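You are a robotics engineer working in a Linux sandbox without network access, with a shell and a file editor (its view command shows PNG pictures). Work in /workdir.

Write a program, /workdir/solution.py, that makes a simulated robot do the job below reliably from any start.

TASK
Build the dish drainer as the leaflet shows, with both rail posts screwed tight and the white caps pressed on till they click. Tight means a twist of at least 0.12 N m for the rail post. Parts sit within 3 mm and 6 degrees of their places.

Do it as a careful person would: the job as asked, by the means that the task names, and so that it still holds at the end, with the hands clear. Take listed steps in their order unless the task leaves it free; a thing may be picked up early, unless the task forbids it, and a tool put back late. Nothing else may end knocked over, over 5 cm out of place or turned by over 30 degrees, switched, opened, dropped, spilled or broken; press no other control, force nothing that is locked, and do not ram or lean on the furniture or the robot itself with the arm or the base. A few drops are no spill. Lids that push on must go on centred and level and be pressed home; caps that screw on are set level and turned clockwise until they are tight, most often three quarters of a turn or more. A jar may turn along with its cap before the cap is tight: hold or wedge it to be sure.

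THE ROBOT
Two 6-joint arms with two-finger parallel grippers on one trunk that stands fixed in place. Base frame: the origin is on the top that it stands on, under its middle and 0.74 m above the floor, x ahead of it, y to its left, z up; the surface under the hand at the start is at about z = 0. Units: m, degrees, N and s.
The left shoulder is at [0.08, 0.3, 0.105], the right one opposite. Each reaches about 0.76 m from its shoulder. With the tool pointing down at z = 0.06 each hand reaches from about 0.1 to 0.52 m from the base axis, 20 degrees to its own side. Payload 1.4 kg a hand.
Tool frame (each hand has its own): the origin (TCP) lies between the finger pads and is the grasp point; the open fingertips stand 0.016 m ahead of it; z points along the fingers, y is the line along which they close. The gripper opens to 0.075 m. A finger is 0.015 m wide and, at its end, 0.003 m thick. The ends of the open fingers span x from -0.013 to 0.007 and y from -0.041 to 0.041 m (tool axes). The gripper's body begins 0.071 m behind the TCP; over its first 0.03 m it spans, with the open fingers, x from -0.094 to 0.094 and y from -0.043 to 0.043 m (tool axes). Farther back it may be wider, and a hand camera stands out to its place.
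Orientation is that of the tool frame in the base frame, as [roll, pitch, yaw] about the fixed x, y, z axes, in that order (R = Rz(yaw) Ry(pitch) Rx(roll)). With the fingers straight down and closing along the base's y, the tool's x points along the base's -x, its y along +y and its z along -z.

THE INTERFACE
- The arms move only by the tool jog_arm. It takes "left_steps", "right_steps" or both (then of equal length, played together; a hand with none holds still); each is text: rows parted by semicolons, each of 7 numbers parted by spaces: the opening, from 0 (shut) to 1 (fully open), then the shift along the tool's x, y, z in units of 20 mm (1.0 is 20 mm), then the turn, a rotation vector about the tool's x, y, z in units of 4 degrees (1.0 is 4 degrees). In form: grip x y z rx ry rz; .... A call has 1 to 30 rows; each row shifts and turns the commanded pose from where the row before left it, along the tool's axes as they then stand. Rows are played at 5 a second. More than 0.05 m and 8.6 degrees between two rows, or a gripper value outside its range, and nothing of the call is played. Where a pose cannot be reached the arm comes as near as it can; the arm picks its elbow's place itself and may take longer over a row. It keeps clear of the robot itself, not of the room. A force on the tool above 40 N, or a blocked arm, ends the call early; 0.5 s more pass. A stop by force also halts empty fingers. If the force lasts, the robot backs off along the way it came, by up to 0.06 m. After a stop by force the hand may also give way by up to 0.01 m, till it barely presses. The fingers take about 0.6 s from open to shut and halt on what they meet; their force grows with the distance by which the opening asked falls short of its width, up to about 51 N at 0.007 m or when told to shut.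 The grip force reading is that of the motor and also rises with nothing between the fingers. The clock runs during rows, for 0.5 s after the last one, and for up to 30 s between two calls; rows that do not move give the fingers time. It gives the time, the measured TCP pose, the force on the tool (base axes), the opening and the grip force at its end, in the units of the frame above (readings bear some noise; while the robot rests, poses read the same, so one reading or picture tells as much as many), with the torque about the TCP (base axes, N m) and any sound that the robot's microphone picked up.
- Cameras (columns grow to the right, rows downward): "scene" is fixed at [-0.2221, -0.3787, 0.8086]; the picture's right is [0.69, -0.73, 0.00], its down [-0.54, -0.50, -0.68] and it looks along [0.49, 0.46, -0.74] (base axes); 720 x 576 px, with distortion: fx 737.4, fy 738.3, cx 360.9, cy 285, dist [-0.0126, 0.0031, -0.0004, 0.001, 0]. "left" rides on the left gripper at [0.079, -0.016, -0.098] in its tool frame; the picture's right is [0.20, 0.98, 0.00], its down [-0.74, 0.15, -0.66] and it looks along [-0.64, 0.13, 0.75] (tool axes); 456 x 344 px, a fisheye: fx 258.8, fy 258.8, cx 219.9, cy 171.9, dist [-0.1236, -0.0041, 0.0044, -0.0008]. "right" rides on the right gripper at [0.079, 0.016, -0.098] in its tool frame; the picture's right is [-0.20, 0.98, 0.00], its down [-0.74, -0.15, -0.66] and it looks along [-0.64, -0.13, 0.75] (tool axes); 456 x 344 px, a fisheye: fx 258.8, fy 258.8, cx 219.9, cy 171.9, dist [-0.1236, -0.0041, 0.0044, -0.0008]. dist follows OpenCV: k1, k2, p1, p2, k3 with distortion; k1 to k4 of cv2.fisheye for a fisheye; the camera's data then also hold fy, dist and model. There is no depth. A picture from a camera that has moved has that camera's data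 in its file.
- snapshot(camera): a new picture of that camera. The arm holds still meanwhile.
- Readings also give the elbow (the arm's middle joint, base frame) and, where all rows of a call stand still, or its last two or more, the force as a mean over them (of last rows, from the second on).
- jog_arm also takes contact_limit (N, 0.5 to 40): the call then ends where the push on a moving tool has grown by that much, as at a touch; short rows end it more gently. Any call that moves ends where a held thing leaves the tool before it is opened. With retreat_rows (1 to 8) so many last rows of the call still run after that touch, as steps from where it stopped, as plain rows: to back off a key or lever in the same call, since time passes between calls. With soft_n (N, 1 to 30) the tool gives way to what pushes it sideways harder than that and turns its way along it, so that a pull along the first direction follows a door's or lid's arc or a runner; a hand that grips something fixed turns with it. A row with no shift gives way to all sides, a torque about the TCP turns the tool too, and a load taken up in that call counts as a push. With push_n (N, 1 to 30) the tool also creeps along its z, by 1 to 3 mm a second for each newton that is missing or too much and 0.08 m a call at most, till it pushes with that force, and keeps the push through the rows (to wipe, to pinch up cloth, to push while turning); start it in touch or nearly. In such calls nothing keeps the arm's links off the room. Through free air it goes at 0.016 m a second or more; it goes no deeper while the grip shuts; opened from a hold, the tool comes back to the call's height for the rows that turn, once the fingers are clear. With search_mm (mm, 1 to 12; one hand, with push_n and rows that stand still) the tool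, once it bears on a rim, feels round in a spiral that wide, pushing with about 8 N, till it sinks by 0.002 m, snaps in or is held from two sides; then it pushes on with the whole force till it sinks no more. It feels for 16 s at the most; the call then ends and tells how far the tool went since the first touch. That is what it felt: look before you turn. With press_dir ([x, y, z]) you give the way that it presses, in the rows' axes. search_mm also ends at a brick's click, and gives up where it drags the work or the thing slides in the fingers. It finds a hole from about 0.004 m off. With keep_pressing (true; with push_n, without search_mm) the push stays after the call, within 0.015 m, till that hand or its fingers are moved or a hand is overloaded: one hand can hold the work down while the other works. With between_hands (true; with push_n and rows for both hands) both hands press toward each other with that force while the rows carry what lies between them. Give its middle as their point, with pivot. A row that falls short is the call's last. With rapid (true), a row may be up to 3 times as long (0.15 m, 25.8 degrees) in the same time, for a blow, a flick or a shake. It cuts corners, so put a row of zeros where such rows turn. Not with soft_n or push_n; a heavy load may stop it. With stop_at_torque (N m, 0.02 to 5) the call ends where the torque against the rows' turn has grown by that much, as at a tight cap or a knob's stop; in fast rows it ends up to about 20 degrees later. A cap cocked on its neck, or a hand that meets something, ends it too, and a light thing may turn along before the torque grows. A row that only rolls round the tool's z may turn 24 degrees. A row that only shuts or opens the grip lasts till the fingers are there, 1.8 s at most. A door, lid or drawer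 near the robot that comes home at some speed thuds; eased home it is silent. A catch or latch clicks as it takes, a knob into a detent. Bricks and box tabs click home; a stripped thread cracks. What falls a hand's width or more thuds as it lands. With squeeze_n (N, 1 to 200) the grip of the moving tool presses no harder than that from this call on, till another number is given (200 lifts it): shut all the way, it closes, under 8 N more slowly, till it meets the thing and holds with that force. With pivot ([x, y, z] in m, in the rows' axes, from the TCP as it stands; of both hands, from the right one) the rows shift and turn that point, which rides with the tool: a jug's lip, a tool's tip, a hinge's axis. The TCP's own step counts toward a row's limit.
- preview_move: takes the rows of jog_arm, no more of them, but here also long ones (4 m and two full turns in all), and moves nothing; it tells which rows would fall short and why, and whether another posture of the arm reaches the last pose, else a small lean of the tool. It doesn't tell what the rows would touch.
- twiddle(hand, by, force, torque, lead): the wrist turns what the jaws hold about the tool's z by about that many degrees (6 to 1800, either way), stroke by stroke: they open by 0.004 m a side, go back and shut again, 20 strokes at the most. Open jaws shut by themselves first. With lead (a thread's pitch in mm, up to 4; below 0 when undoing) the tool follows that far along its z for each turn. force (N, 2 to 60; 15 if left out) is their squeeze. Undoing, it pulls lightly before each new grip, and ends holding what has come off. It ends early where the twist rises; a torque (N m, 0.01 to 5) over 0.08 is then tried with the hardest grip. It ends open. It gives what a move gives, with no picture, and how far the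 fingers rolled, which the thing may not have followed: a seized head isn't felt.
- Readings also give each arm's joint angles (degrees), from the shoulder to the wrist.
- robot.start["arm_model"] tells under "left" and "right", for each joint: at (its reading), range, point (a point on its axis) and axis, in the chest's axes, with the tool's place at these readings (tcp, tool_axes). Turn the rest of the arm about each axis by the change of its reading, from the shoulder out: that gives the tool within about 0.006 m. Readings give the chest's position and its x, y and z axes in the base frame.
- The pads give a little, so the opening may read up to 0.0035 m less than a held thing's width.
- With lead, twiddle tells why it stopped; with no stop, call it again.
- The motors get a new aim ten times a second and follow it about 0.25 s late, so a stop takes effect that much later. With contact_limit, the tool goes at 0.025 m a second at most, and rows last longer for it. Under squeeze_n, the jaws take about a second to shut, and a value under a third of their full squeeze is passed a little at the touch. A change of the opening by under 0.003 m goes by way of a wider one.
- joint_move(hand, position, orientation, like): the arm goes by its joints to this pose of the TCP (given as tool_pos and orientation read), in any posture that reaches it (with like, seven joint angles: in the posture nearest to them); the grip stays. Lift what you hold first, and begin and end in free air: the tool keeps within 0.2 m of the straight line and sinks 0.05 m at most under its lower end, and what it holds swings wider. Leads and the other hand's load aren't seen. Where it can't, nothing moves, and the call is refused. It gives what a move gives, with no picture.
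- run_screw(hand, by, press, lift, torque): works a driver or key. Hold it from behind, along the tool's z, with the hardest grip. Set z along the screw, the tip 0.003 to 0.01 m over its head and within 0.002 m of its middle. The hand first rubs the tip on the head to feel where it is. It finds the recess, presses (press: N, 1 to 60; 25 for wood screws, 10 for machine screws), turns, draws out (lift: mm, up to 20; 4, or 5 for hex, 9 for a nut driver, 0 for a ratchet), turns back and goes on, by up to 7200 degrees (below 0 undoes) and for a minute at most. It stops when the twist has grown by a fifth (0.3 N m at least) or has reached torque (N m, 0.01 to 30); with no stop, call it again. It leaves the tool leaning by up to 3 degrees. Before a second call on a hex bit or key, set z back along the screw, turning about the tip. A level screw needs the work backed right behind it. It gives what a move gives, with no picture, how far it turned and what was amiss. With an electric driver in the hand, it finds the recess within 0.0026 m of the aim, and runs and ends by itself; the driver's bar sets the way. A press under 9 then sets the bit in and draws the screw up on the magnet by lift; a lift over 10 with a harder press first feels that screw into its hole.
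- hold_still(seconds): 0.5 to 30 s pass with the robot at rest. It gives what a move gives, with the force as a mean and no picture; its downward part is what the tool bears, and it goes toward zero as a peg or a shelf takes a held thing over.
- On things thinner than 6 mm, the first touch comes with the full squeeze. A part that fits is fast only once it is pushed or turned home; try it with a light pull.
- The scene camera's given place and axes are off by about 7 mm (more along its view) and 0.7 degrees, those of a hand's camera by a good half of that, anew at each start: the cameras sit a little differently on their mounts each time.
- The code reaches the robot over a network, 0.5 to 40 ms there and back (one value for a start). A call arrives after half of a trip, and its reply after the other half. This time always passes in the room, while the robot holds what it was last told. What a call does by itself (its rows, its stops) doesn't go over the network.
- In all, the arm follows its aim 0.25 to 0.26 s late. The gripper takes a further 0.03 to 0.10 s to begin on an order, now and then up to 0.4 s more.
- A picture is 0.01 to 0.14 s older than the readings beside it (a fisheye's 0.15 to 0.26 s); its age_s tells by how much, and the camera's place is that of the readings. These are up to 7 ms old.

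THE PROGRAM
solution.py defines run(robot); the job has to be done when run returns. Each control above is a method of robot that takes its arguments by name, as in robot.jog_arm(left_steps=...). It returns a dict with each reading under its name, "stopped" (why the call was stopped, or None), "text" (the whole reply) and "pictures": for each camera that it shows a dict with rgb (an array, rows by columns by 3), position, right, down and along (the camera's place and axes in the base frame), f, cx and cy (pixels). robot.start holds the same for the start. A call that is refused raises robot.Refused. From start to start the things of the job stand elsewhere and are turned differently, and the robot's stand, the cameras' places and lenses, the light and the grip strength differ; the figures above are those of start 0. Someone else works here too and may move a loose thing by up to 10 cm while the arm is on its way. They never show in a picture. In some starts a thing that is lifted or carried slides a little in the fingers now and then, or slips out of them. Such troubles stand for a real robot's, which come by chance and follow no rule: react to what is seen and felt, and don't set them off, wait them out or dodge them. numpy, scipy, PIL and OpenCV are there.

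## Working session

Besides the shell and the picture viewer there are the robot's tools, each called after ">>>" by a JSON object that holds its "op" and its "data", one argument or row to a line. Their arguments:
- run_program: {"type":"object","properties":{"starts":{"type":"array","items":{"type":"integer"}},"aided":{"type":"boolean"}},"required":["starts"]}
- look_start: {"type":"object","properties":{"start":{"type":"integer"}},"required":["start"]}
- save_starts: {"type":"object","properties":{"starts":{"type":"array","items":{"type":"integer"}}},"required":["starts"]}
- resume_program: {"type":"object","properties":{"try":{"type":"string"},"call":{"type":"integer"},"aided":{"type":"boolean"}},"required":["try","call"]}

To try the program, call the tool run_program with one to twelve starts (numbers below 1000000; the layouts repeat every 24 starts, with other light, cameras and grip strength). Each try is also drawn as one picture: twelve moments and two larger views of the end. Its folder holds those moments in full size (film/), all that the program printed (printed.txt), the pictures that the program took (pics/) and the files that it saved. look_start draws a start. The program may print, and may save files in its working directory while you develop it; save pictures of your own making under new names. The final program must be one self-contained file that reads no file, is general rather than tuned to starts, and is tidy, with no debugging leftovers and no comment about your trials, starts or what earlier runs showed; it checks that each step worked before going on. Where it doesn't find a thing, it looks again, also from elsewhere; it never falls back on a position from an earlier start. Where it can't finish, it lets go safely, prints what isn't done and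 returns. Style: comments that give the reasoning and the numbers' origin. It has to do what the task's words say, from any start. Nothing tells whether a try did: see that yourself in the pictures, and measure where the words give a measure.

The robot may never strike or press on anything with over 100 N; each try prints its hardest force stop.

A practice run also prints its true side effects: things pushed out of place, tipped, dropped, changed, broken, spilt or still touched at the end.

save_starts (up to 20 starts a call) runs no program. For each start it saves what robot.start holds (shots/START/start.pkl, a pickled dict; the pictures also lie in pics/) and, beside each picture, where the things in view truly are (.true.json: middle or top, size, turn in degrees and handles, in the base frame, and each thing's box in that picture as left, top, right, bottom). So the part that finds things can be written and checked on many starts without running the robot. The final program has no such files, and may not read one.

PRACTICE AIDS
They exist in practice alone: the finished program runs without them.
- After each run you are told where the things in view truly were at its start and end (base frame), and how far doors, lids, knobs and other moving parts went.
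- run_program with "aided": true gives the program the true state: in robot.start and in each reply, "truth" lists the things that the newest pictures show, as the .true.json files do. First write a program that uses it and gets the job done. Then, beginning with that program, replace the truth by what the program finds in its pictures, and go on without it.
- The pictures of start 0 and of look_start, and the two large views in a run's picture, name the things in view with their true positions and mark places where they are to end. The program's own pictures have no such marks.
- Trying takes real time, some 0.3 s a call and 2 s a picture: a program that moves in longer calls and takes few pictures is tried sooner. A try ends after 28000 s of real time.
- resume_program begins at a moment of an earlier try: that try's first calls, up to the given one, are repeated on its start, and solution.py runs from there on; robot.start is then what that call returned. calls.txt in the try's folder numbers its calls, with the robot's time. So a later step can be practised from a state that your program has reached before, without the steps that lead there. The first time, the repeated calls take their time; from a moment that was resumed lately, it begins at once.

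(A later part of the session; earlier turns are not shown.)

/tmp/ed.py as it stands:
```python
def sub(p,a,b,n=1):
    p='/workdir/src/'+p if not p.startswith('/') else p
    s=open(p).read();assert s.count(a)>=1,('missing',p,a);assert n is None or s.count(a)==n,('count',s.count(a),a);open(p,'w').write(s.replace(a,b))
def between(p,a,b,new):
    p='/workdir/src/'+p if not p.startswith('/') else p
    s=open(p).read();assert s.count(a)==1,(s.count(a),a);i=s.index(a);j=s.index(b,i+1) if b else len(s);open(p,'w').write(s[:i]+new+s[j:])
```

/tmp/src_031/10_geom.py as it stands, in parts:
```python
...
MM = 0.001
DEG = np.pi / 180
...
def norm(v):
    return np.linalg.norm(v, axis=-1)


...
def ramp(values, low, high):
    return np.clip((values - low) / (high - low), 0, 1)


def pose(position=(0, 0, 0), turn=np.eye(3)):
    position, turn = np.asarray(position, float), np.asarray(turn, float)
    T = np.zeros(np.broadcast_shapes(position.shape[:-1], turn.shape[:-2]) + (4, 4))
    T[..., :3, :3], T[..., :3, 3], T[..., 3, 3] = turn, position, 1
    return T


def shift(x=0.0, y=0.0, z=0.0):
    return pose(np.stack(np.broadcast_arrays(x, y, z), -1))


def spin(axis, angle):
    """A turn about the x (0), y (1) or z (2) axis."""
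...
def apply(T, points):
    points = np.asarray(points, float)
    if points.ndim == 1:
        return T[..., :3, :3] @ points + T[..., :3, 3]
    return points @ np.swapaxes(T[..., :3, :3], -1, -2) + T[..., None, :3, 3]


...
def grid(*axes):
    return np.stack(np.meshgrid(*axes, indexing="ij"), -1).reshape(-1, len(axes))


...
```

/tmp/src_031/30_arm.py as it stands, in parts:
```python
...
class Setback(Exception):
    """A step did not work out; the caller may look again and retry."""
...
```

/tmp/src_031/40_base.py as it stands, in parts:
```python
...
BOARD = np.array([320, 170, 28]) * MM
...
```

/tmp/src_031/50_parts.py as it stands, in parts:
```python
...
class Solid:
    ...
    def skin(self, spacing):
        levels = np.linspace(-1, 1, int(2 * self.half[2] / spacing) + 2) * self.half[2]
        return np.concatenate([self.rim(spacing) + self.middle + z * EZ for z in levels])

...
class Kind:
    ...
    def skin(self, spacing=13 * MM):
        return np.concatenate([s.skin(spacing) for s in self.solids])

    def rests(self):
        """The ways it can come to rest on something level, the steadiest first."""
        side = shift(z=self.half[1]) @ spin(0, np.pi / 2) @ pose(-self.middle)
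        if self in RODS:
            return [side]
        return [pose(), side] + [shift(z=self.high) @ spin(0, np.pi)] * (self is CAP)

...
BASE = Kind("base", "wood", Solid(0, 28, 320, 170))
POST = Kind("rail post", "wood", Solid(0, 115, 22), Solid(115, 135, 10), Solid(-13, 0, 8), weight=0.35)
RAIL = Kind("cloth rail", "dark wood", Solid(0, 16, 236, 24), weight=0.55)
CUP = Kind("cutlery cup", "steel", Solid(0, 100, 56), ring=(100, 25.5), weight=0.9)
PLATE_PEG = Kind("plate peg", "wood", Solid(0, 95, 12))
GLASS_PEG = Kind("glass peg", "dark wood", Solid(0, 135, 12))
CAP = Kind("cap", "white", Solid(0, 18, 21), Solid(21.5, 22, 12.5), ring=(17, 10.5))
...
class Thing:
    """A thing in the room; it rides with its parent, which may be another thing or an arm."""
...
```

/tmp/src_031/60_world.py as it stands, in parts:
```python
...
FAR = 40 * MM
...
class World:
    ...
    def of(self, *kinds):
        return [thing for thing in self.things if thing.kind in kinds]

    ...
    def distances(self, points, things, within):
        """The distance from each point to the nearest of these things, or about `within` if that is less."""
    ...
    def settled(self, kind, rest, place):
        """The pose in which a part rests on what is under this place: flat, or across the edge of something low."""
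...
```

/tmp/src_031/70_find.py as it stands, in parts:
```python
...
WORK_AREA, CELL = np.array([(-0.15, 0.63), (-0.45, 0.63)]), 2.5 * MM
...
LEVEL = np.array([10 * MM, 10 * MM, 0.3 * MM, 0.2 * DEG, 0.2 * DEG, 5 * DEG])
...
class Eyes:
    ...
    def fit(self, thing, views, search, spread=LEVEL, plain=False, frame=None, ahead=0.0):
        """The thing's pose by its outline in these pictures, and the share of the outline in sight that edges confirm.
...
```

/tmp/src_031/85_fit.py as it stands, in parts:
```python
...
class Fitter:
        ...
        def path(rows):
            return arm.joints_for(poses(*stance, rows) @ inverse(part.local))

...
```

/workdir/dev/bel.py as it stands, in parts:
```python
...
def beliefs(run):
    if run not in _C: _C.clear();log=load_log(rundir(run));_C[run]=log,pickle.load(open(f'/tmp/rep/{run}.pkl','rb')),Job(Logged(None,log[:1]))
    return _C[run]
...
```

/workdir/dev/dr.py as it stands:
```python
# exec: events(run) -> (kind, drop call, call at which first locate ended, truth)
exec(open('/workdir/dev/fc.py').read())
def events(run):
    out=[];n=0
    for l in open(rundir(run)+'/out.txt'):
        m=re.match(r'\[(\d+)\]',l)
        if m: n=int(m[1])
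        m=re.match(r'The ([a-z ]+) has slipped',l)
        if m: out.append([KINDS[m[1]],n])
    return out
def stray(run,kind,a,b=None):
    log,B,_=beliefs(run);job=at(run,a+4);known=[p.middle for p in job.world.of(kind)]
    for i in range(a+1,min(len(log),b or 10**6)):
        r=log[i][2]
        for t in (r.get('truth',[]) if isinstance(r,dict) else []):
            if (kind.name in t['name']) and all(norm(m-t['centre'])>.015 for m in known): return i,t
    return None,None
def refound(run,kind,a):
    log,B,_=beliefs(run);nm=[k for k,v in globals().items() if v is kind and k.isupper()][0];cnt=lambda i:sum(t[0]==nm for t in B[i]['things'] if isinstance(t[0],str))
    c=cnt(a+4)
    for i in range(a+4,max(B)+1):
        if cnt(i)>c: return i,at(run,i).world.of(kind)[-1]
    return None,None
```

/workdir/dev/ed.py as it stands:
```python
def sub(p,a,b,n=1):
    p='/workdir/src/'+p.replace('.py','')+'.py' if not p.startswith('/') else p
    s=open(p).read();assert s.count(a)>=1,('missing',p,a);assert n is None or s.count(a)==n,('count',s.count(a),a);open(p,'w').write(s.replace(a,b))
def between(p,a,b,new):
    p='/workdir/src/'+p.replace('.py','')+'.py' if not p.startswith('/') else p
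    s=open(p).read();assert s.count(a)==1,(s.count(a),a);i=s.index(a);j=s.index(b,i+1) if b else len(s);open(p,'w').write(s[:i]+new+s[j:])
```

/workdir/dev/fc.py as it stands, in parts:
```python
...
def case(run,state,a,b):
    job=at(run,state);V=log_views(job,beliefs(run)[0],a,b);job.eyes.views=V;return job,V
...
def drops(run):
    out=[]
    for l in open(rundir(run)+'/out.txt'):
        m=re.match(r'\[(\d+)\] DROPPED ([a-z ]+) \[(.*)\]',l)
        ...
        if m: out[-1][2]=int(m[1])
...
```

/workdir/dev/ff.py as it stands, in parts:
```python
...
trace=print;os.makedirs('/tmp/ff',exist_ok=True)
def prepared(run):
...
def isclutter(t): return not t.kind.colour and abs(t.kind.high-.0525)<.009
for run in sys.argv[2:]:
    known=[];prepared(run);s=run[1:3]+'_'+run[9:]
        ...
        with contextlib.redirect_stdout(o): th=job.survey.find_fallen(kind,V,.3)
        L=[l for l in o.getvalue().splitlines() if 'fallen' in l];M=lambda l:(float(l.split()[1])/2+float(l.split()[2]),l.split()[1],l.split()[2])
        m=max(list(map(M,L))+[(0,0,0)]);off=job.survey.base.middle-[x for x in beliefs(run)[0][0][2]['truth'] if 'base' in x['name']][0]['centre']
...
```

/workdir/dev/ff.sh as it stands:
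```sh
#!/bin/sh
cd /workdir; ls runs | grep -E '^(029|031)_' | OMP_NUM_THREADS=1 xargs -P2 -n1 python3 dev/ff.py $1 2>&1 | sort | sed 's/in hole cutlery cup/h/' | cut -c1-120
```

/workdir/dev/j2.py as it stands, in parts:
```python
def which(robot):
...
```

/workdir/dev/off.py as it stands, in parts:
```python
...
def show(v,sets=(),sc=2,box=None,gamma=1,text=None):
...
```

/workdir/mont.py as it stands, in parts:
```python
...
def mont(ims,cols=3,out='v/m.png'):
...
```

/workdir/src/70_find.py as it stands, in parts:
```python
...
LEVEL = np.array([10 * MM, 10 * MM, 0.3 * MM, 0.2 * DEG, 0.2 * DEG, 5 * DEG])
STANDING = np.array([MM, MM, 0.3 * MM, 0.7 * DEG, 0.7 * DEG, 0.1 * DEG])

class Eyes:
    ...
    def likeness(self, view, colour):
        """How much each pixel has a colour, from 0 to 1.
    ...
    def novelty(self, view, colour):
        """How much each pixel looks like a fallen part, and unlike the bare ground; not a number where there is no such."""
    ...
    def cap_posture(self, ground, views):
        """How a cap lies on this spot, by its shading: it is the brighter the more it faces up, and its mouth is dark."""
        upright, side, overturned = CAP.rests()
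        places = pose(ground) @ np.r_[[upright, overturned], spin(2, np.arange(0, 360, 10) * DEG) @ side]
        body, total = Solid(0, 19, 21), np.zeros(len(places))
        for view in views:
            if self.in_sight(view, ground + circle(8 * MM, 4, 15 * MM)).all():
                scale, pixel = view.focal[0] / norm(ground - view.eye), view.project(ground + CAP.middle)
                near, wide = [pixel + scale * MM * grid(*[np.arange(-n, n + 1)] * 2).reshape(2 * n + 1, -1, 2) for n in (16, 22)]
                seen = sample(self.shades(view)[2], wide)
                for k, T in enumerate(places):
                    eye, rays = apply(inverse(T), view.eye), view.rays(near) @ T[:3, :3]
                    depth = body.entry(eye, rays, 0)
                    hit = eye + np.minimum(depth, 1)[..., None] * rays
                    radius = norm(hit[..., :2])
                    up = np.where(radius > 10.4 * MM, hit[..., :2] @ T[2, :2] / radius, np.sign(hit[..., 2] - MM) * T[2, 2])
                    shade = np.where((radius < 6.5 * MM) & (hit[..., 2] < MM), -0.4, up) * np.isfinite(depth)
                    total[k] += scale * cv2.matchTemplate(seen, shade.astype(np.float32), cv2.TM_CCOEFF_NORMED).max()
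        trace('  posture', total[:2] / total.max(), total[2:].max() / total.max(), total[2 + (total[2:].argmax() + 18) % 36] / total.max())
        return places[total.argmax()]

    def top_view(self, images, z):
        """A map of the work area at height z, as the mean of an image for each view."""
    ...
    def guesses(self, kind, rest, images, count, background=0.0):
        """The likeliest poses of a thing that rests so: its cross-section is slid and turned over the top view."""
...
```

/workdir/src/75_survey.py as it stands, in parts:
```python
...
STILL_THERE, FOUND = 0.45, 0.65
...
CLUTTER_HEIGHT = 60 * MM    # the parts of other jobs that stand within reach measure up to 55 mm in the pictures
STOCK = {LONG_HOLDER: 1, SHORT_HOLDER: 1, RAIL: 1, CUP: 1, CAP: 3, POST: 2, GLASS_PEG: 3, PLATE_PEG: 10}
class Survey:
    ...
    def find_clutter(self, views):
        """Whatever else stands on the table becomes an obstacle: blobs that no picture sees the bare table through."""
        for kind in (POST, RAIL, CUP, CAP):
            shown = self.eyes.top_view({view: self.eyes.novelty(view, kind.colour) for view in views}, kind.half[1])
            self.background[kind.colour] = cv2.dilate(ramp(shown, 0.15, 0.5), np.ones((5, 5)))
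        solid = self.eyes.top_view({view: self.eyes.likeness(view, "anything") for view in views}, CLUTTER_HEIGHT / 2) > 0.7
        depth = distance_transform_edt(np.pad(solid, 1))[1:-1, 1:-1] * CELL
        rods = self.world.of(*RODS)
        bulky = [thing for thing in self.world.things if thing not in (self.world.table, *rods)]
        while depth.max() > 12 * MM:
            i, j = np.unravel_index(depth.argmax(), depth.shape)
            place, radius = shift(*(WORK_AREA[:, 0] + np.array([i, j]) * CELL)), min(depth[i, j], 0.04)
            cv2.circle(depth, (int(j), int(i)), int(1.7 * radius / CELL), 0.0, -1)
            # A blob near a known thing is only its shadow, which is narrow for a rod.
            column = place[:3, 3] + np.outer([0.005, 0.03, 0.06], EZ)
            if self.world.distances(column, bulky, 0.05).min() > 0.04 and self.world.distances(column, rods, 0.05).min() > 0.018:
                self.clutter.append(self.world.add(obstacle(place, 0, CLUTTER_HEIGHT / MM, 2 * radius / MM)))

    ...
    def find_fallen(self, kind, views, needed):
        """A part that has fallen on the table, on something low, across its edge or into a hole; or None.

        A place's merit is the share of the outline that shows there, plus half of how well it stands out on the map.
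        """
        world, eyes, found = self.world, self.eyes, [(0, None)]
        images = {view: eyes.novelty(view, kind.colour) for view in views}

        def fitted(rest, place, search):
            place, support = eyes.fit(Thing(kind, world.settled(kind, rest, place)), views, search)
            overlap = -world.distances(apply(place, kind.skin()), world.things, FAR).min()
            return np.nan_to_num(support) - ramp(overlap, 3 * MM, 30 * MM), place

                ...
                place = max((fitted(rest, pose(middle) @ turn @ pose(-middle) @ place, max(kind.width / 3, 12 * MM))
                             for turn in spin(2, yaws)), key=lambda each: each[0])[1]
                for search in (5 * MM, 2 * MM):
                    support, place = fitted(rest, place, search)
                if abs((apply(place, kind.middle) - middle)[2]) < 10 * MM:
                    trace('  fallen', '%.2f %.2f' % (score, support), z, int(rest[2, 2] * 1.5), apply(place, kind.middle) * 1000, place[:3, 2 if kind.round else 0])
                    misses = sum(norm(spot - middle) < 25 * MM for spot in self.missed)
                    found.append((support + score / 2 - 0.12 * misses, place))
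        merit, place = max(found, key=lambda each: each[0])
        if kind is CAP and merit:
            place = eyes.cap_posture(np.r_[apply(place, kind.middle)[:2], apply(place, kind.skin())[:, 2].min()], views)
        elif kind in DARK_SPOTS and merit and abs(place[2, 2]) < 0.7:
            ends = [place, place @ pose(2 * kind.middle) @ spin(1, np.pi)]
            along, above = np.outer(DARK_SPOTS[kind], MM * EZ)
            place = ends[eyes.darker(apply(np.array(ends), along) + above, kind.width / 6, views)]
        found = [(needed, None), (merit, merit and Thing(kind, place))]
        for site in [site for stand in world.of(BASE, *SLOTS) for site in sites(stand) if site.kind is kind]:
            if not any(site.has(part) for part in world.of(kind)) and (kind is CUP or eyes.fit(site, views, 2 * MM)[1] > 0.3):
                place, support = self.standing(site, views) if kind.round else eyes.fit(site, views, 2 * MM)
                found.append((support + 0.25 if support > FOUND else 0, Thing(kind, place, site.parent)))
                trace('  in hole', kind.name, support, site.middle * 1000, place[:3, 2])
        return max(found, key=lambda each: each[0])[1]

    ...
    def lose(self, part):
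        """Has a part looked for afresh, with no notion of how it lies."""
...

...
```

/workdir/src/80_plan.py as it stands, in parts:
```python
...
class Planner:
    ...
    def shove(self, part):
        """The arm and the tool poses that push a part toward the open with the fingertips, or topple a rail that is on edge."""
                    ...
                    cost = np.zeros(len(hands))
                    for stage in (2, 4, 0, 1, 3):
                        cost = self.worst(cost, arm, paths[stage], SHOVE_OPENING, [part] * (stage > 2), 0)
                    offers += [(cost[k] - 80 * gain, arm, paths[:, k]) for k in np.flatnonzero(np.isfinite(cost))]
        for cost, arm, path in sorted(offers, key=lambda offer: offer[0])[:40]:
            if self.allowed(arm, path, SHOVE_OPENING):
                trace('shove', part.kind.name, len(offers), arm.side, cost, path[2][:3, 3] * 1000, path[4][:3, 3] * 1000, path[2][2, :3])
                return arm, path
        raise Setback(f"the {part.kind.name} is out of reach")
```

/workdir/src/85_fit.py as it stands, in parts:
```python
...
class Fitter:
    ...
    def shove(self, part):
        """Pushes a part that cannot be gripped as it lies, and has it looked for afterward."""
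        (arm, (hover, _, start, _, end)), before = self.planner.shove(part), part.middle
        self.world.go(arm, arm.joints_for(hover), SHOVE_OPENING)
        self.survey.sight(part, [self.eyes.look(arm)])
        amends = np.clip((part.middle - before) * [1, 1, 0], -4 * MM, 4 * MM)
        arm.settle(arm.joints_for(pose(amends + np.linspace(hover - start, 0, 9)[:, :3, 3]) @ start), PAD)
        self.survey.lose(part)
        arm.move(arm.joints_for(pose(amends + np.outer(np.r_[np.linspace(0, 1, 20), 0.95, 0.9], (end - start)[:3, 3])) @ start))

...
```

```bash
cat /tmp/bash_jobs.1000/3578b92d3bef/stdout | sed 's/posture//' | tr -s ' '
```

```text
cutler 19 12
cap 17 6
glassp 20 16
/workdir/src/70_find.py:179: 4 
clothr 20 19
railpo 24 11
trace(' 4 
platep 19 9
 trace(' ', total[:2] / total.max(), total[2:].max() / total.max(), total[2 + (total[2:].ar
 trace(' ', total[:2] / total.max(), total[2:].max() / total.max(), total[2 + (total[2:].ar
 trace(' ', total[:2] / total.max(), total[2:].max() / total.max(), total[2 + (total[2:].ar
 trace(' ', total[:2] / total.max(), total[2:].max() / total.max(), total[2 + (total[2:].ar
/workdir/src/70_find.py:179: RuntimeWarning: invalid value encountered in divide
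/workdir/src/70_find.py:179: RuntimeWarning: invalid value encountered in divide
/workdir/src/70_find.py:179: RuntimeWarning: invalid value encountered in scalar divide
/workdir/src/70_find.py:179: RuntimeWarning: invalid value encountered in scalar divide
cap 29_0 1.19(0.41 0.98) 2nd 0.45(0.16 0.37) d nan None 90 [1. 0.33] 1.0 0.977671532158
cap 29_1 0.64(0.15 0.56) 2nd 0.07(0.15 0.00) d nan None 90 [0.95 0.37] 1.0 0.966836034598
cap 29_11 0.78(0.15 0.71) 2nd 0.76(0.19 0.66) d nan None 90 [0.75 0.29] 1.0 0.923544051672
cap 29_13 0.42(0.28 0.28) 2nd 0.32(0.29 0.17) d nan None 0 [nan nan] nan nan
cap 29_17 0.10(0.19 0.00) 2nd 0.00(0 0) d nan None None [nan nan] nan nan
cap 29_22 0.49(0.16 0.41) 2nd 0.43(0.16 0.35) d nan None 90 [0.93 0.41] 1.0 0.976508600012
cap 29_3 0.38(0.18 0.29) 2nd 0.29(0.14 0.22) d nan None 90 [0.97 0.49] 1.0 0.969128822456
cap 29_4 0.86(0.15 0.79) 2nd 0.53(0.15 0.45) d 4 69 90 [0.97 0.33] 1.0 0.994196290279
cap 29_6 1.11(0.39 0.92) 2nd 0.00(0 0) d nan None 0 [1. 0.32] 0.9976044656912308
cap 29_8 0.96(0.39 0.76) 2nd 0.69(0.47 0.45) d nan None 90 [0.97 0.36] 1.0 0.976273253252
cap 29_9 0.50(0.16 0.42) 2nd 0.38(0.18 0.29) d nan None 90 [0.92 0.55] 1.0 0.895293332038
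cap 31_1 0.08(0.14 0.01) 2nd 0.00(0 0) d nan None None [0.8 0.26] 1.0 0.968833516954
cap 31_10 1.07(0.19 0.98) 2nd 0.46(0.18 0.37) d nan None 180 [0.9 1. ] 0.8411516754767445 0
cap 31_14 1.15(0.34 0.98) 2nd 0.27(0.20 0.17) d nan None 0 [1. 0.29] 0.9931270933848635
cap 31_17 0.88(0.44 0.66) 2nd 0.74(0.16 0.66) d nan None 90 [0.94 0.34] 1.0 0.993246981030
cap 31_23 1.08(0.38 0.89) 2nd 0.36(0.17 0.27) d nan None 90 [0.97 0.28] 1.0 0.974102802287
cap 31_4 0.45(0.16 0.37) 2nd 0.38(0.16 0.30) d nan None 90 [0.74 0.58] 1.0 0.808247697935
clothr 31_17 0.00(0 0) 2nd 0.00(0 0) d nan 0 None 
clothr 31_6 1.04(0.71 0.68) 2nd 0.00(0 0) d 12 10 2 
cutler 29_11 0.97(0.30 0.82) 2nd 0.84(0.46 0.61) d 4 0 0 h 0.4547945205479452
cutler 29_13 0.68(0.31 0.52) 2nd 0.61(0.50 0.36) d 249 67 89 h 0.4301075268817204
cutler 29_3 0.94(0.34 0.77) 2nd 0.88(0.43 0.66) d 1 0 0 h 0.4386503067484663
cutler 29_4 0.70(0.36 0.52) 2nd 0.69(0.35 0.51) d 45 39 90 h 0.4708624708624708
cutler 31_1 0.69(0.39 0.49) 2nd 0.55(0.29 0.41) d 5 29 27 HOLE h 0.703862660944206 
cutler 31_10 0.70(0.35 0.52) 2nd 0.65(0.23 0.53) d 4 24 21 HOLE h 0.6620370370370371
cutler 31_17 1.00(0.57 0.72) 2nd 0.55(0.20 0.45) d 14 90 102 h 0.3626373626373626
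cutler 31_2 0.60(0.21 0.50) 2nd 0.60(0.21 0.50) d 8 21 20 HOLE h 0.8729508196721312
cutler 31_23 0.72(0.20 0.62) 2nd 0.60(0.41 0.40) d 436 0 90 h 0.5 [321.07 236.9 
cutler 31_4 0.74(0.26 0.61) 2nd 0.74(0.26 0.61) d 3 0 0 HOLE h 0.8502202643171806
glassp 29_13 0.16(0.32 0.00) 2nd 0.00(0 0) d nan 90 None 
glassp 29_8 0.89(0.37 0.70) 2nd 0.00(0 0) d 38 90 90 
glassp 31_23 1.24(0.54 0.97) 2nd 0.00(0 0) d 10 90 89 
glassp 31_4 0.69(0.34 0.52) 2nd 0.00(0 0) d 183 22 90 
glassp 31_6 0.77(0.45 0.54) 2nd 0.59(0.19 0.50) d 300 103 89 
platep 29_1 0.00(0 0) 2nd 0.00(0 0) d nan 90 None 
platep 29_2 0.73(0.25 0.61) 2nd 0.67(0.44 0.45) d 14 90 79 
platep 29_22 0.76(0.19 0.66) 2nd 0.00(0 0) d 5 90 89 
platep 29_4 0.80(0.22 0.69) 2nd 0.00(0 0) d 1 90 90 
platep 29_8 0.84(0.34 0.67) 2nd 0.69(0.22 0.58) d 2 90 90 
platep 29_9 0.77(0.23 0.65) 2nd 0.35(0.22 0.24) d 10 90 89 
platep 31_10 0.37(0.28 0.23) 2nd 0.33(0.27 0.19) d 322 90 112 
platep 31_14 1.09(0.64 0.77) 2nd 0.82(0.22 0.71) d 3 90 90 
platep 31_2 0.92(0.30 0.77) 2nd 0.39(0.28 0.25) d 56 90 89 
platep 31_23 0.87(0.20 0.77) 2nd 0.46(0.24 0.34) d 152 90 90 
platep 31_4 0.81(0.29 0.66) 2nd 0.69(0.25 0.57) d 3 90 89 
platep 31_6 0.77(0.34 0.60) 2nd 0.74(0.30 0.59) d 86 90 89 
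railpo 29_0 0.84(0.37 0.66) 2nd 0.00(0 0) d nan None 89 
railpo 29_1 0.79(0.54 0.52) 2nd 0.00(0 0) d nan None 90 
railpo 29_11 0.88(0.31 0.72) 2nd 0.00(0 0) d nan None 89 
railpo 29_13 0.33(0.19 0.23) 2nd 0.29(0.42 0.08) d nan None 89 
railpo 29_2 0.17(0.50 -0.08) 2nd 0.00(0 0) d nan None None 
railpo 29_4 0.00(0 0) 2nd 0.00(0 0) d nan None None 
railpo 29_6 0.73(0.59 0.44) 2nd 0.00(0 0) d nan None 84 
railpo 29_8 0.75(0.68 0.41) 2nd 0.00(0 0) d nan None 85 
railpo 31_1 0.89(0.54 0.62) 2nd 0.00(0 0) d nan None 89 
railpo 31_11 0.00(0 0) 2nd 0.00(0 0) d nan None None 
railpo 31_14 0.89(0.40 0.69) 2nd 0.00(0 0) d nan None 89 
railpo 31_23 0.71(0.48 0.47) 2nd 0.00(0 0) d nan None 90 
railpo 31_4 0.86(0.60 0.56) 2nd 0.00(0 0) d nan None 90 
```

```bash
cd /workdir && cat > /tmp/a.py <<'E'
src=open('/workdir/dev/ff.py').read();exec(src[:src.index('for run in')]);trace=lambda *a:None
ims=[]
for run in ('031_start23','029_start4','029_start13'):
    prepared(run);bg=beliefs(run)[2].survey.background
    for c,m in bg.items():
        im=cv2.cvtColor((255*m[::-1,::-1]).astype(np.uint8),cv2.COLOR_GRAY2BGR);cv2.putText(im,run[2:]+c,(3,14),0,.5,(0,0,255),1);ims.append(im)
mont(ims,4)
E
python3 /tmp/a.py
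```

```text
(no output)
```

View /workdir/v/m.png

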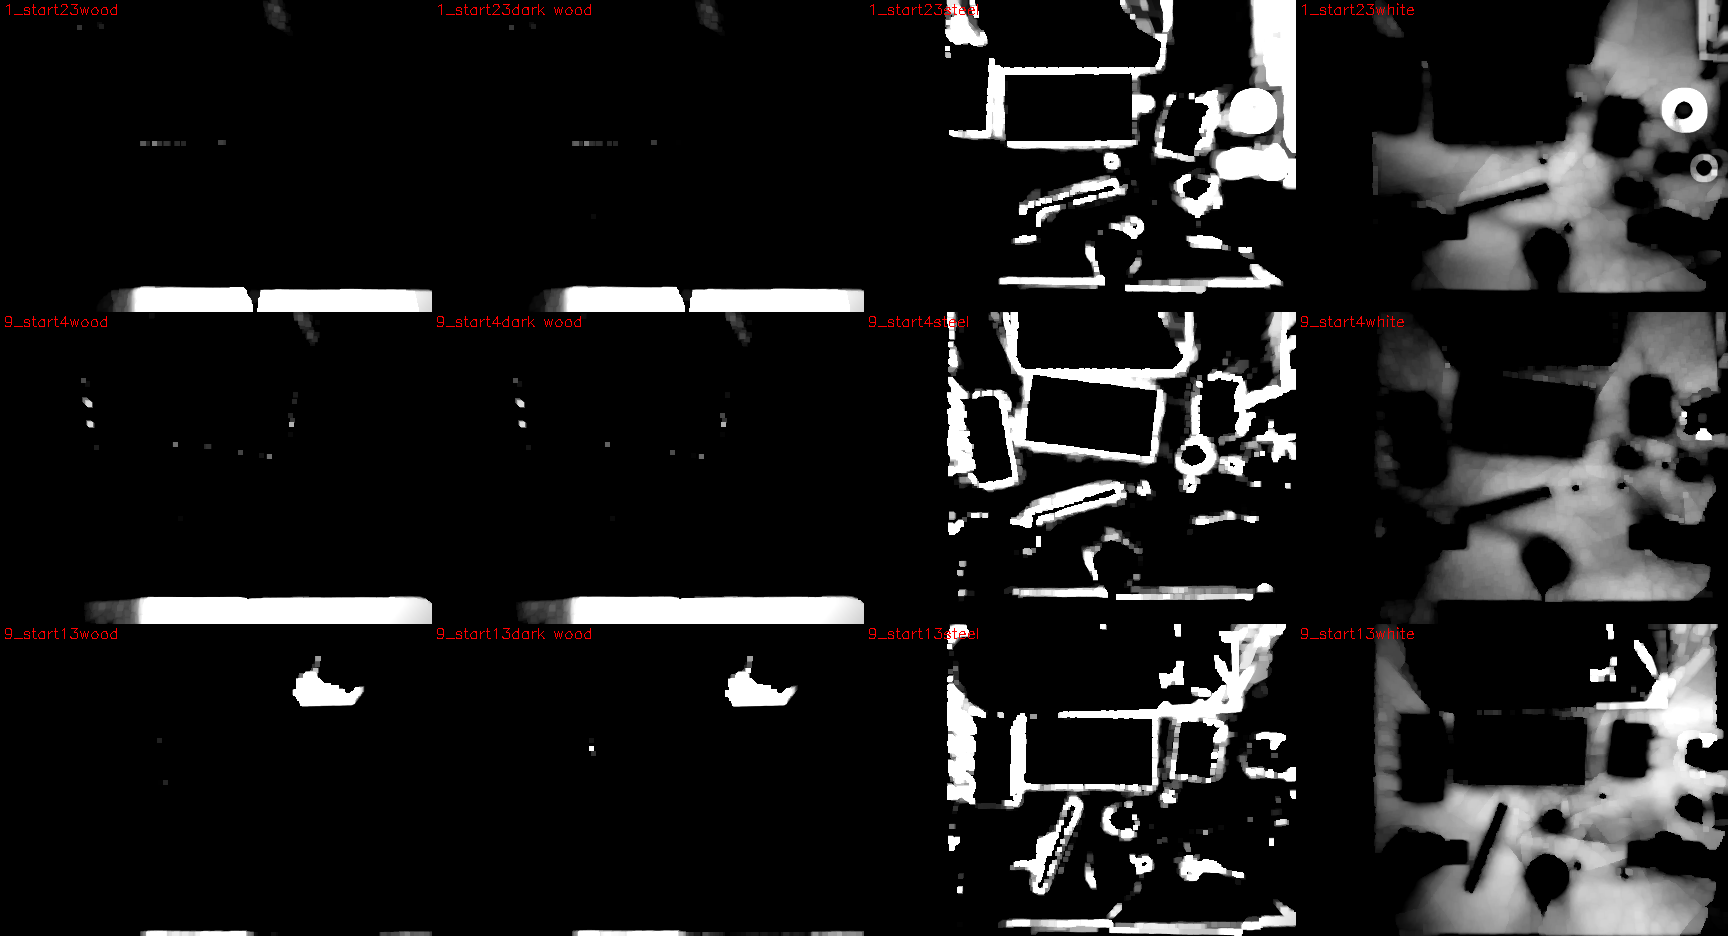

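```bash
cd /workdir && cat > /tmp/e.py <<'E'
exec(open('/workdir/dev/ed.py').read())
sub('75_survey','''        for kind in (POST, RAIL, CUP, CAP):
            shown = self.eyes.top_view({view: self.eyes.novelty(view, kind.colour) for view in views}, kind.half[1])
            self.background[kind.colour] = cv2.dilate(ramp(shown, 0.15, 0.5), np.ones((5, 5)))
        solid = self.eyes.top_view({view: self.eyes.likeness(view, "anything") for view in views}, CLUTTER_HEIGHT / 2) > 0.7
''','''        solid = self.eyes.top_view({view: self.eyes.likeness(view, "anything") for view in views}, CLUTTER_HEIGHT / 2) > 0.7
        cells = grid(*[low + CELL * np.arange(count) for low, count in zip(WORK_AREA[:, 0], solid.shape)], [0.0])
        foreign = self.world.distances(cells, self.world.of(BASE, *STOCK), FAR).reshape(solid.shape) > 30 * MM
        for kind in (POST, RAIL, CUP, CAP):
            shown = self.eyes.top_view({view: self.eyes.novelty(view, kind.colour) for view in views}, kind.half[1])
            self.background[kind.colour] = cv2.dilate(ramp(shown, 0.45, 0.65), np.ones((5, 5))) * foreign
''')
sub('70_find',"trace('  posture', total[:2] / total.max(), total[2:].max() / total.max(), total[2 + (total[2:].argmax() + 18) % 36] / total.max())","trace('  posture', np.r_[total[:2], total[2:].max(), total[2 + (total[2:].argmax() + 18) % 36]] / (total.max() + 1e-9))")
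E
python3 /tmp/e.py; cat > /tmp/a.py <<'E'
exec(open('/workdir/dev/dr.py').read())
ims=[];trace=print
for run,kind in (('029_start4',POST),('029_start2',POST),('029_start13',POST),('029_start13',GLASS_PEG),('029_start1',PLATE_PEG)):
    _,a,b,p=[d for d in drops(run) if d[0] is kind][0];job,V=case(run,b,a,b);e=job.eyes
    m=e.top_view({v:e.novelty(v,kind.colour) for v in V},.034);im=cv2.cvtColor(np.clip(128+127*m,0,255).astype(np.uint8)[::-1,::-1],cv2.COLOR_GRAY2BGR);ims.append(cv2.resize(im,(400,300)))
    ims+=[cv2.resize(show(v,[],sc=1,text=run),(400,300)) for v in V[:3]]
mont(ims,4)
E
python3 /tmp/a.py; (dev/ff.sh cap > /tmp/ffc.txt &)
```

```text
(no output)
```

View /workdir/v/m.png

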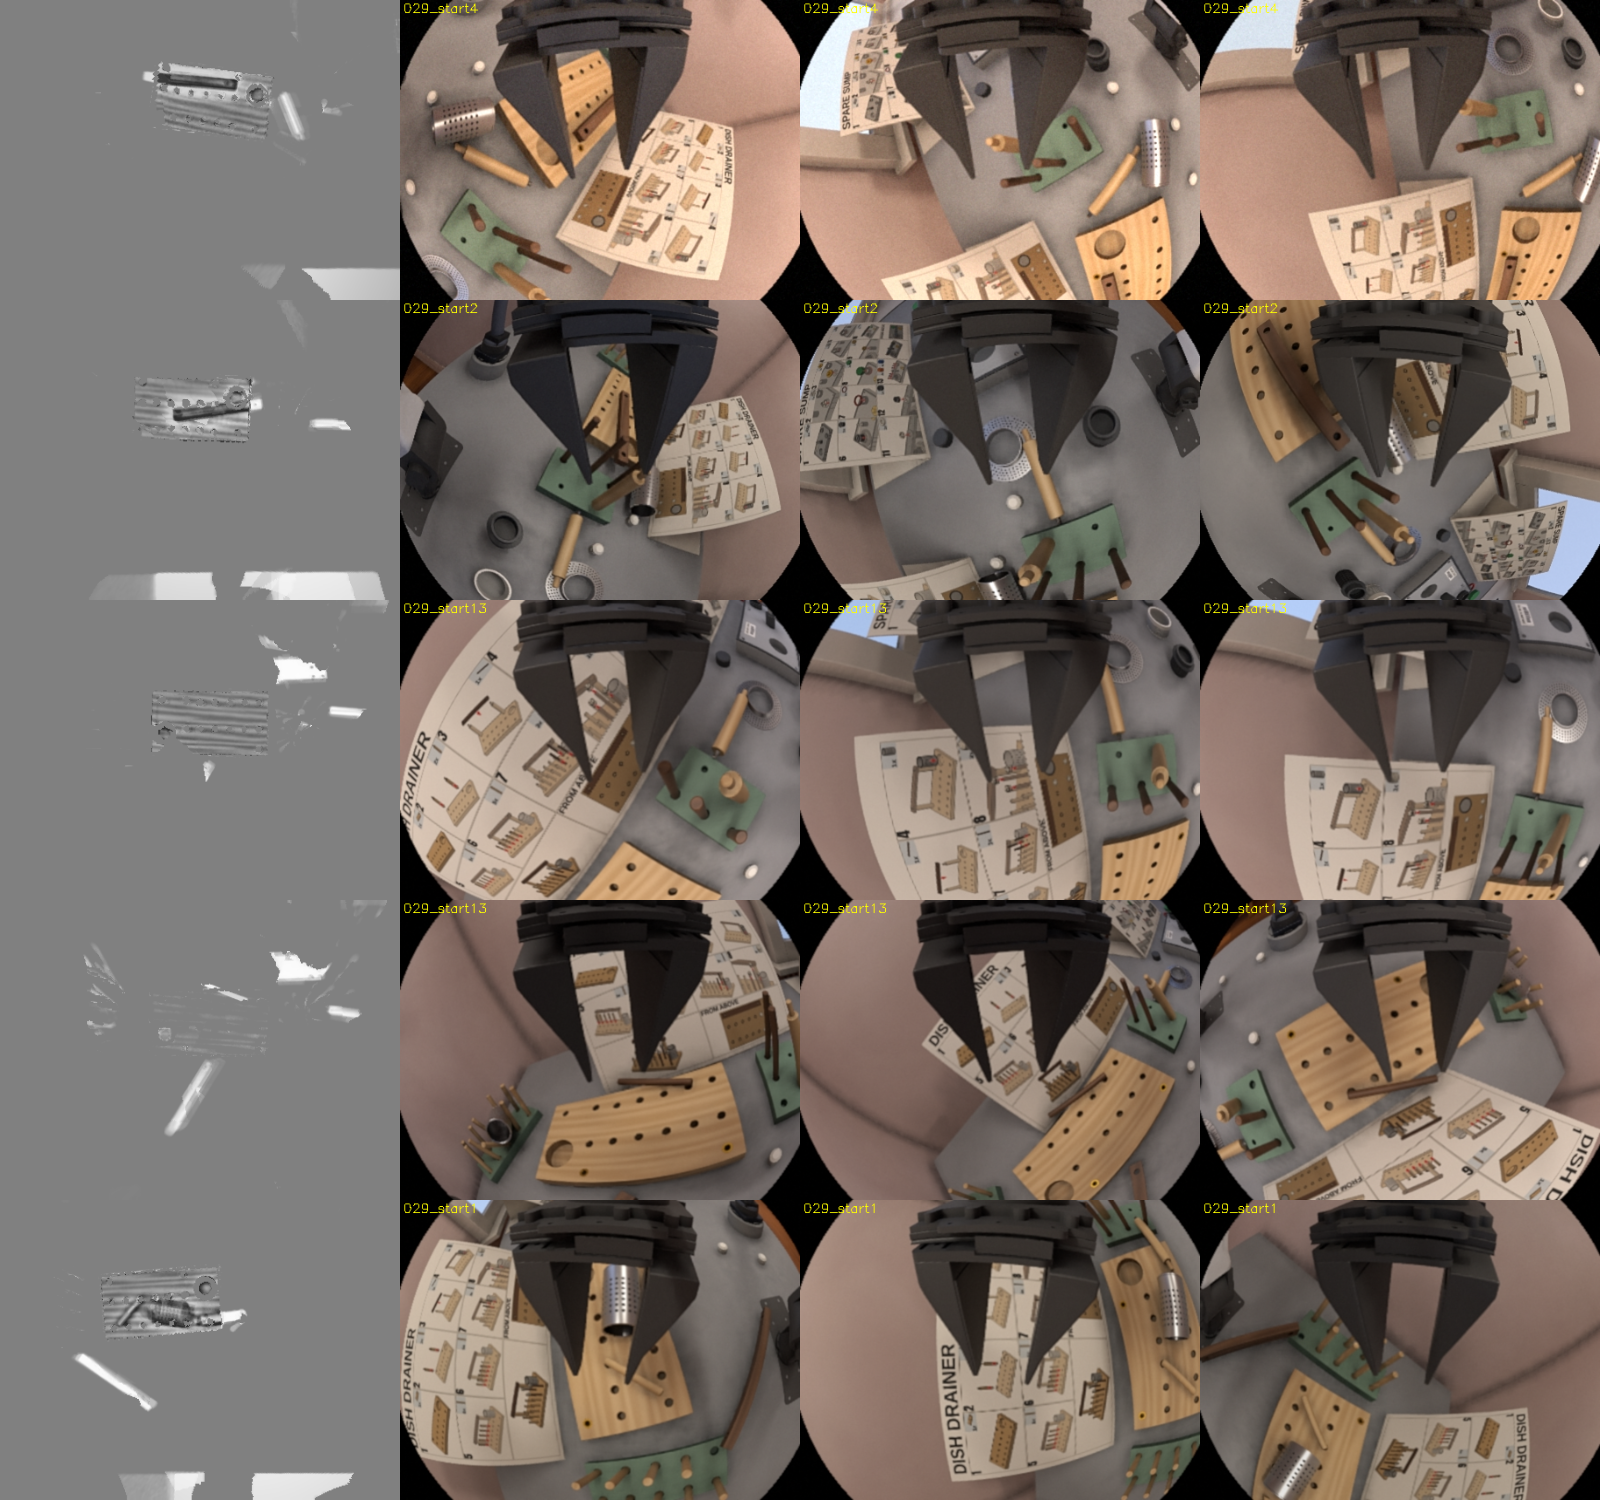

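```bash
cd /workdir && while pgrep -f ff.py >/dev/null; do sleep 5; done; cat /tmp/ffc.txt | sed 's/posture//' | tr -s ' '; cat > /tmp/e.py <<'E'
exec(open('/workdir/dev/ed.py').read())
between('75_survey','''        def fitted(rest, place, search):''','''        merit, place = max(found''','''        def fitted(place, search, spread=LEVEL):
            place, support = eyes.fit(Thing(kind, place), views, search, spread)
            overlap = -world.distances(apply(place, kind.skin()), world.things, FAR).min()
            return np.nan_to_num(support) - ramp(overlap, 3 * MM, 30 * MM), place

        def best(fits):
            return max(fits, key=lambda each: each[0])

        for z, rest in product((0, BOARD[2] / 2, BOARD[2]), kind.rests()[:2]):
            for score, guess in eyes.guesses(kind, shift(z=z) @ rest, images, 2, self.background.get(kind.colour, 0.0)):
                # The map hardly tells which way a stubby part lies, nor which end of a post is which.
                middle, stubby = apply(guess, kind.middle), kind in (CUP, CAP) and abs(rest[2, 2]) < 0.5
                yaws = np.array(range(0, 180, 15) if stubby else [0, 180] if kind is POST else [0]) * DEG
                turned, wide = pose(middle) @ spin(2, yaws) @ pose(-middle) @ guess, max(kind.width / 3, 12 * MM)
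                place = best(fitted(world.settled(kind, rest, each), wide) for each in turned)[1]
                for search in (5 * MM, 2 * MM):
                    support, place = fitted(world.settled(kind, rest, place), search)
                if abs((apply(place, kind.middle) - middle)[2]) > 10 * MM:
                    support, place = -1, best(fitted(each, wide) for each in turned[:1 if stubby else 2])[1]
                # It may also rest on something that the world does not hold, which the pictures then have to show clearly.
                if kind is not CAP and support < 0.8:
                    propped, askew = fitted(fitted(fitted(place, 4 * MM, ASKEW)[1], 3 * MM, ASKEW)[1], 2 * MM)
                    support, place = best([(support, place), (propped - 0.1, askew)])
                trace('  fallen', '%.2f %.2f' % (score, support), z, int(rest[2, 2] * 1.5), apply(place, kind.middle) * 1000, place[:3, 2 if kind.round else 0])
                misses = sum(norm(spot - middle) < 25 * MM for spot in self.missed)
                found.append((support + 0.7 * score - 0.12 * misses, place))
''')
sub('75_survey','merit, place = max(found, key=lambda each: each[0])','merit, place = best(found)')
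sub('75_survey','return max(found, key=lambda each: each[0])[1]','return best(found)[1]')
sub('75_survey','plus half of how well','plus most of how well')
sub('75_survey','support + 0.25 if support > FOUND','support + 0.3 if support > FOUND')
sub('70_find','''STANDING = np''','''ASKEW = np.array([10 * MM, 10 * MM, 8 * MM, 7 * DEG, 7 * DEG, 5 * DEG])
STANDING = np''')
sub('/workdir/dev/ff.py','float(l.split()[1])/2','float(l.split()[1])*.7')
E
python3 /tmp/e.py; (dev/ff.sh railpost,cutlerycup > /tmp/ff.txt &) ; python3 - <<'E'
import sys,glob,cv2;sys.path.insert(0,'/workdir');from mont import mont
mont([cv2.resize(cv2.imread(f),(150,150)) for f in sorted(glob.glob('/tmp/ff/cap_*.png'))],10)
E
```

```text
cap 29_0 1.19(0.41 0.98) 2nd 0.62(0.22 0.51) d nan None 90 [1. 0.33 1. 0.98]
cap 29_1 0.47(0.15 0.39) 2nd 0.39(0.19 0.29) d nan None 0 [0. 0. 0. 0.]
cap 29_11 0.78(0.15 0.71) 2nd 0.76(0.19 0.66) d nan None 90 [0.75 0.29 1. 0.92]
cap 29_13 1.16(0.38 0.97) 2nd 0.42(0.32 0.26) d nan None 90 [1. 0.3 1. 0.99]
cap 29_17 1.15(0.37 0.96) 2nd 0.33(0.19 0.24) d nan None 0 [1. 0.28 0.99 0.99]
cap 29_22 0.59(0.20 0.49) 2nd 0.51(0.21 0.40) d nan None 90 [0.85 0.35 1. 0.88]
cap 29_3 0.99(0.28 0.85) 2nd 0.10(0.18 0.01) d nan None 90 [0.99 0.25 1. 0.98]
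cap 29_4 0.96(0.33 0.79) 2nd 0.72(0.24 0.60) d 4 69 90 [0.97 0.33 1. 0.99]
cap 29_6 1.11(0.39 0.92) 2nd 0.60(0.19 0.51) d nan None 0 [1. 0.32 1. 0.99]
cap 29_8 0.96(0.39 0.76) 2nd 0.81(0.54 0.54) d nan None 90 [0.97 0.36 1. 0.98]
cap 29_9 1.14(0.35 0.96) 2nd 0.30(0.18 0.21) d nan None 0 [1. 0.3 0.99 0.99]
cap 31_1 1.05(0.30 0.90) 2nd 0.32(0.17 0.23) d nan None 90 [0.96 0.32 1. 0.99]
cap 31_10 1.12(0.28 0.98) 2nd 0.57(0.21 0.46) d nan None 180 [0.9 1. 0.84 0.78]
cap 31_14 1.15(0.33 0.98) 2nd 0.10(0.19 0.00) d nan None 0 [1. 0.29 0.99 0.98]
cap 31_17 0.88(0.44 0.66) 2nd 0.68(0.19 0.59) d nan None 90 [0.94 0.34 1. 0.99]
cap 31_23 1.08(0.38 0.89) 2nd 0.82(0.16 0.74) d nan None 90 [0.97 0.28 1. 0.97]
cap 31_4 1.06(0.18 0.97) 2nd 0.70(0.20 0.60) d nan None 180 [0.62 1. 0.55 0.5 ]
```

View /workdir/v/m.png

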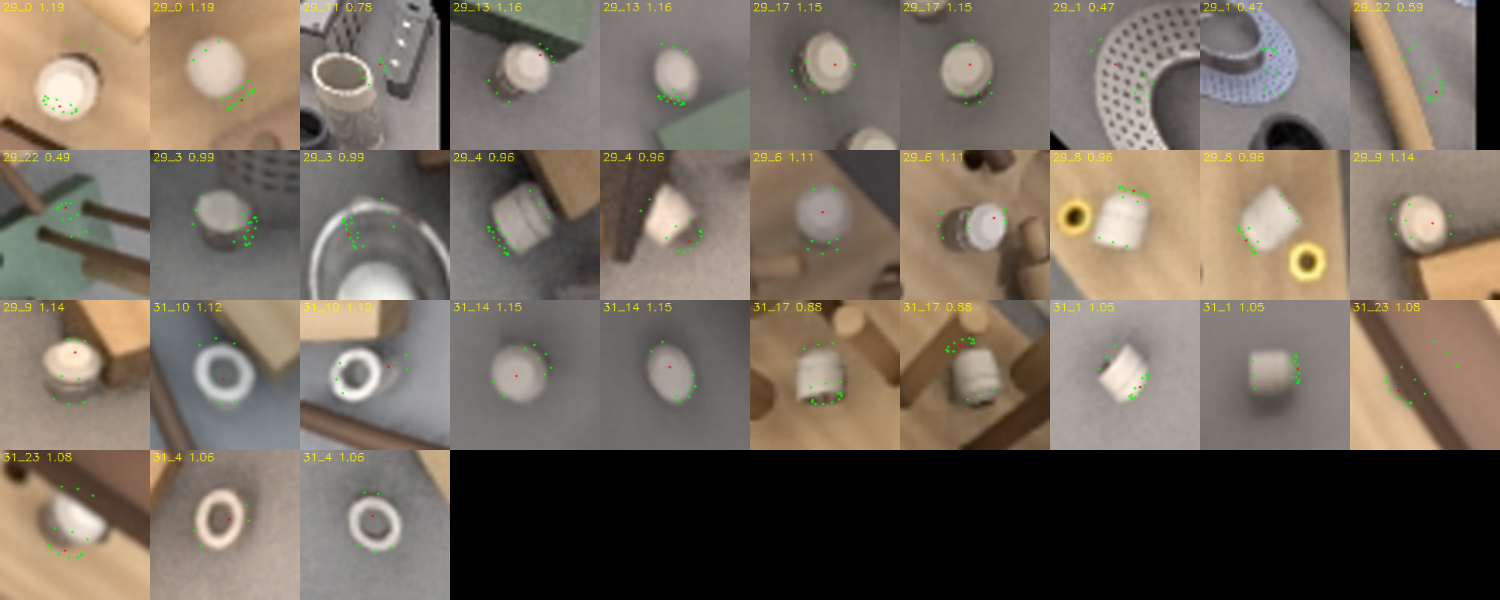

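```bash
cd /workdir && cat > /tmp/e.py <<'E'
exec(open('/workdir/dev/ed.py').read())
sub('70_find','''        return places[total.argmax()]''','''        # Of the many ways to lie, one always comes within a hundredth or two of an upright cap's looks.
        return places[0 if total[0] >= 0.98 * total.max() else total.argmax()]''')
sub('85_fit','''        (arm, (hover, _, start, _, end)), before = self.planner.shove(part), part.middle
''','''        (arm, path), before = self.planner.shove(part), part.middle
        self.survey.missed.append(before)
        if not arm:
            self.survey.lose(part)
            raise Setback(f"the {part.kind.name} is out of reach")
        hover, _, start, _, end = path
''')
sub('80_plan','''        raise Setback(f"the {part.kind.name} is out of reach")''','''        return None, None''')
E
timeout 560 sh -c 'while pgrep -f dev/ff.p[y] >/dev/null; do sleep 5; done'; cat /tmp/ff.txt | sed 's/d nan None//; s/2nd 0.00(0 0)//' | cut -c1-78 | tr -s ' '
```

```text
cutler 29_0 1.23(0.49 0.89) 2nd 0.81(0.42 0.52) d 6 90 90 h 0.487603305785123
cutler 29_1 1.23(0.52 0.87) 2nd 0.80(0.44 0.49) d 1 90 90 h 0.409921671018276
cutler 29_11 1.11(0.42 0.82) 2nd 0.88(0.34 0.64) d 4 0 0 h 0.4547945205479452
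cutler 29_13 0.80(0.38 0.53) 2nd 0.71(0.50 0.36) d 290 67 115 h 0.43010752688
cutler 29_17 1.25(0.50 0.90) 2nd 0.86(0.39 0.59) d 3 90 89 h 0.40458015267175
cutler 29_2 1.07(0.44 0.76) 2nd 0.63(0.24 0.46) d 2 90 89 h 0.475452196382428
cutler 29_22 1.17(0.43 0.87) 2nd 0.56(0.37 0.30) d 9 90 90 h 0.37596899224806
cutler 29_3 0.99(0.31 0.77) 2nd 0.84(0.42 0.55) d 1 0 0 h 0.4386503067484663
cutler 29_4 0.77(0.37 0.51) 2nd 0.75(0.36 0.50) d 323 39 90 h 0.4708624708624
cutler 29_6 1.16(0.45 0.84) 2nd 0.80(0.43 0.50) d 1 90 89 h 0.387878787878787
cutler 29_8 1.19(0.47 0.86) 2nd 0.72(0.39 0.45) d 2 90 90 h 0.401408450704225
cutler 29_9 0.94(0.46 0.62) 2nd 0.84(0.33 0.61) d 17 90 90 h 0.47058823529411
cutler 31_1 0.81(0.39 0.54) 2nd 0.73(0.34 0.49) d 5 29 27 HOLE h 0.70386266094
cutler 31_10 0.81(0.33 0.58) 2nd 0.81(0.33 0.58) d 4 24 21 HOLE h 0.6620370370
cutler 31_17 1.14(0.51 0.78) 2nd 0.68(0.47 0.35) d 9 90 91 h 0.36263736263736
cutler 31_2 0.77(0.43 0.47) 2nd 0.77(0.43 0.47) d 8 21 20 HOLE h 0.87295081967
cutler 31_23 0.90(0.27 0.71) 2nd 0.80(0.26 0.62) d 7 0 0 h 0.5 [321.07 236.9 
cutler 31_4 0.87(0.40 0.59) 2nd 0.87(0.40 0.59) d 3 0 0 HOLE h 0.8502202643171
cutler 31_6 1.19(0.48 0.85) 2nd 1.11(0.38 0.84) d 7 90 90 h 0.512987012987013
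railpo 29_0 0.92(0.37 0.66) 2nd 0.73(0.15 0.63) 89 
railpo 29_1 0.90(0.54 0.52) 2nd 0.61(0.26 0.43) 90 
railpo 29_11 0.94(0.31 0.72) 2nd 0.77(0.34 0.53) 89 
railpo 29_13 0.52(0.30 0.31) 2nd 0.40(0.18 0.27) 86 
railpo 29_17 1.13(0.72 0.63) 103 
railpo 29_2 0.52(0.35 0.27) 2nd 0.51(0.61 0.08) 90 
railpo 29_22 1.16(0.64 0.71) 2nd 0.57(0.45 0.26) 105 
railpo 29_3 1.05(0.51 0.69) 2nd 0.55(0.45 0.23) 89 
railpo 29_4 0.96(0.57 0.56) 2nd 0.61(0.38 0.34) 90 
railpo 29_6 0.85(0.59 0.44) 84 
railpo 29_8 0.89(0.68 0.41) 2nd 0.68(0.28 0.48) 85 
railpo 29_9 1.04(0.60 0.62) 2nd 0.67(0.25 0.49) 102 
railpo 31_1 1.04(0.55 0.66) 90 
railpo 31_10 1.12(0.61 0.69) 89 
railpo 31_11 0.29(0.19 0.16) None 
railpo 31_14 0.97(0.40 0.69) 2nd 0.25(0.28 0.05) 89 
railpo 31_17 1.15(0.65 0.70) 90 
railpo 31_2 1.05(0.52 0.69) 90 
railpo 31_23 0.89(0.50 0.54) 83 
railpo 31_3 1.06(0.57 0.66) 2nd 0.53(0.37 0.27) 90 
railpo 31_4 0.98(0.60 0.56) 90 
railpo 31_6 1.19(0.66 0.73) 90 
railpo 31_7 1.24(0.79 0.69) 108 
railpo 31_9 1.07(0.60 0.65) 90 
```

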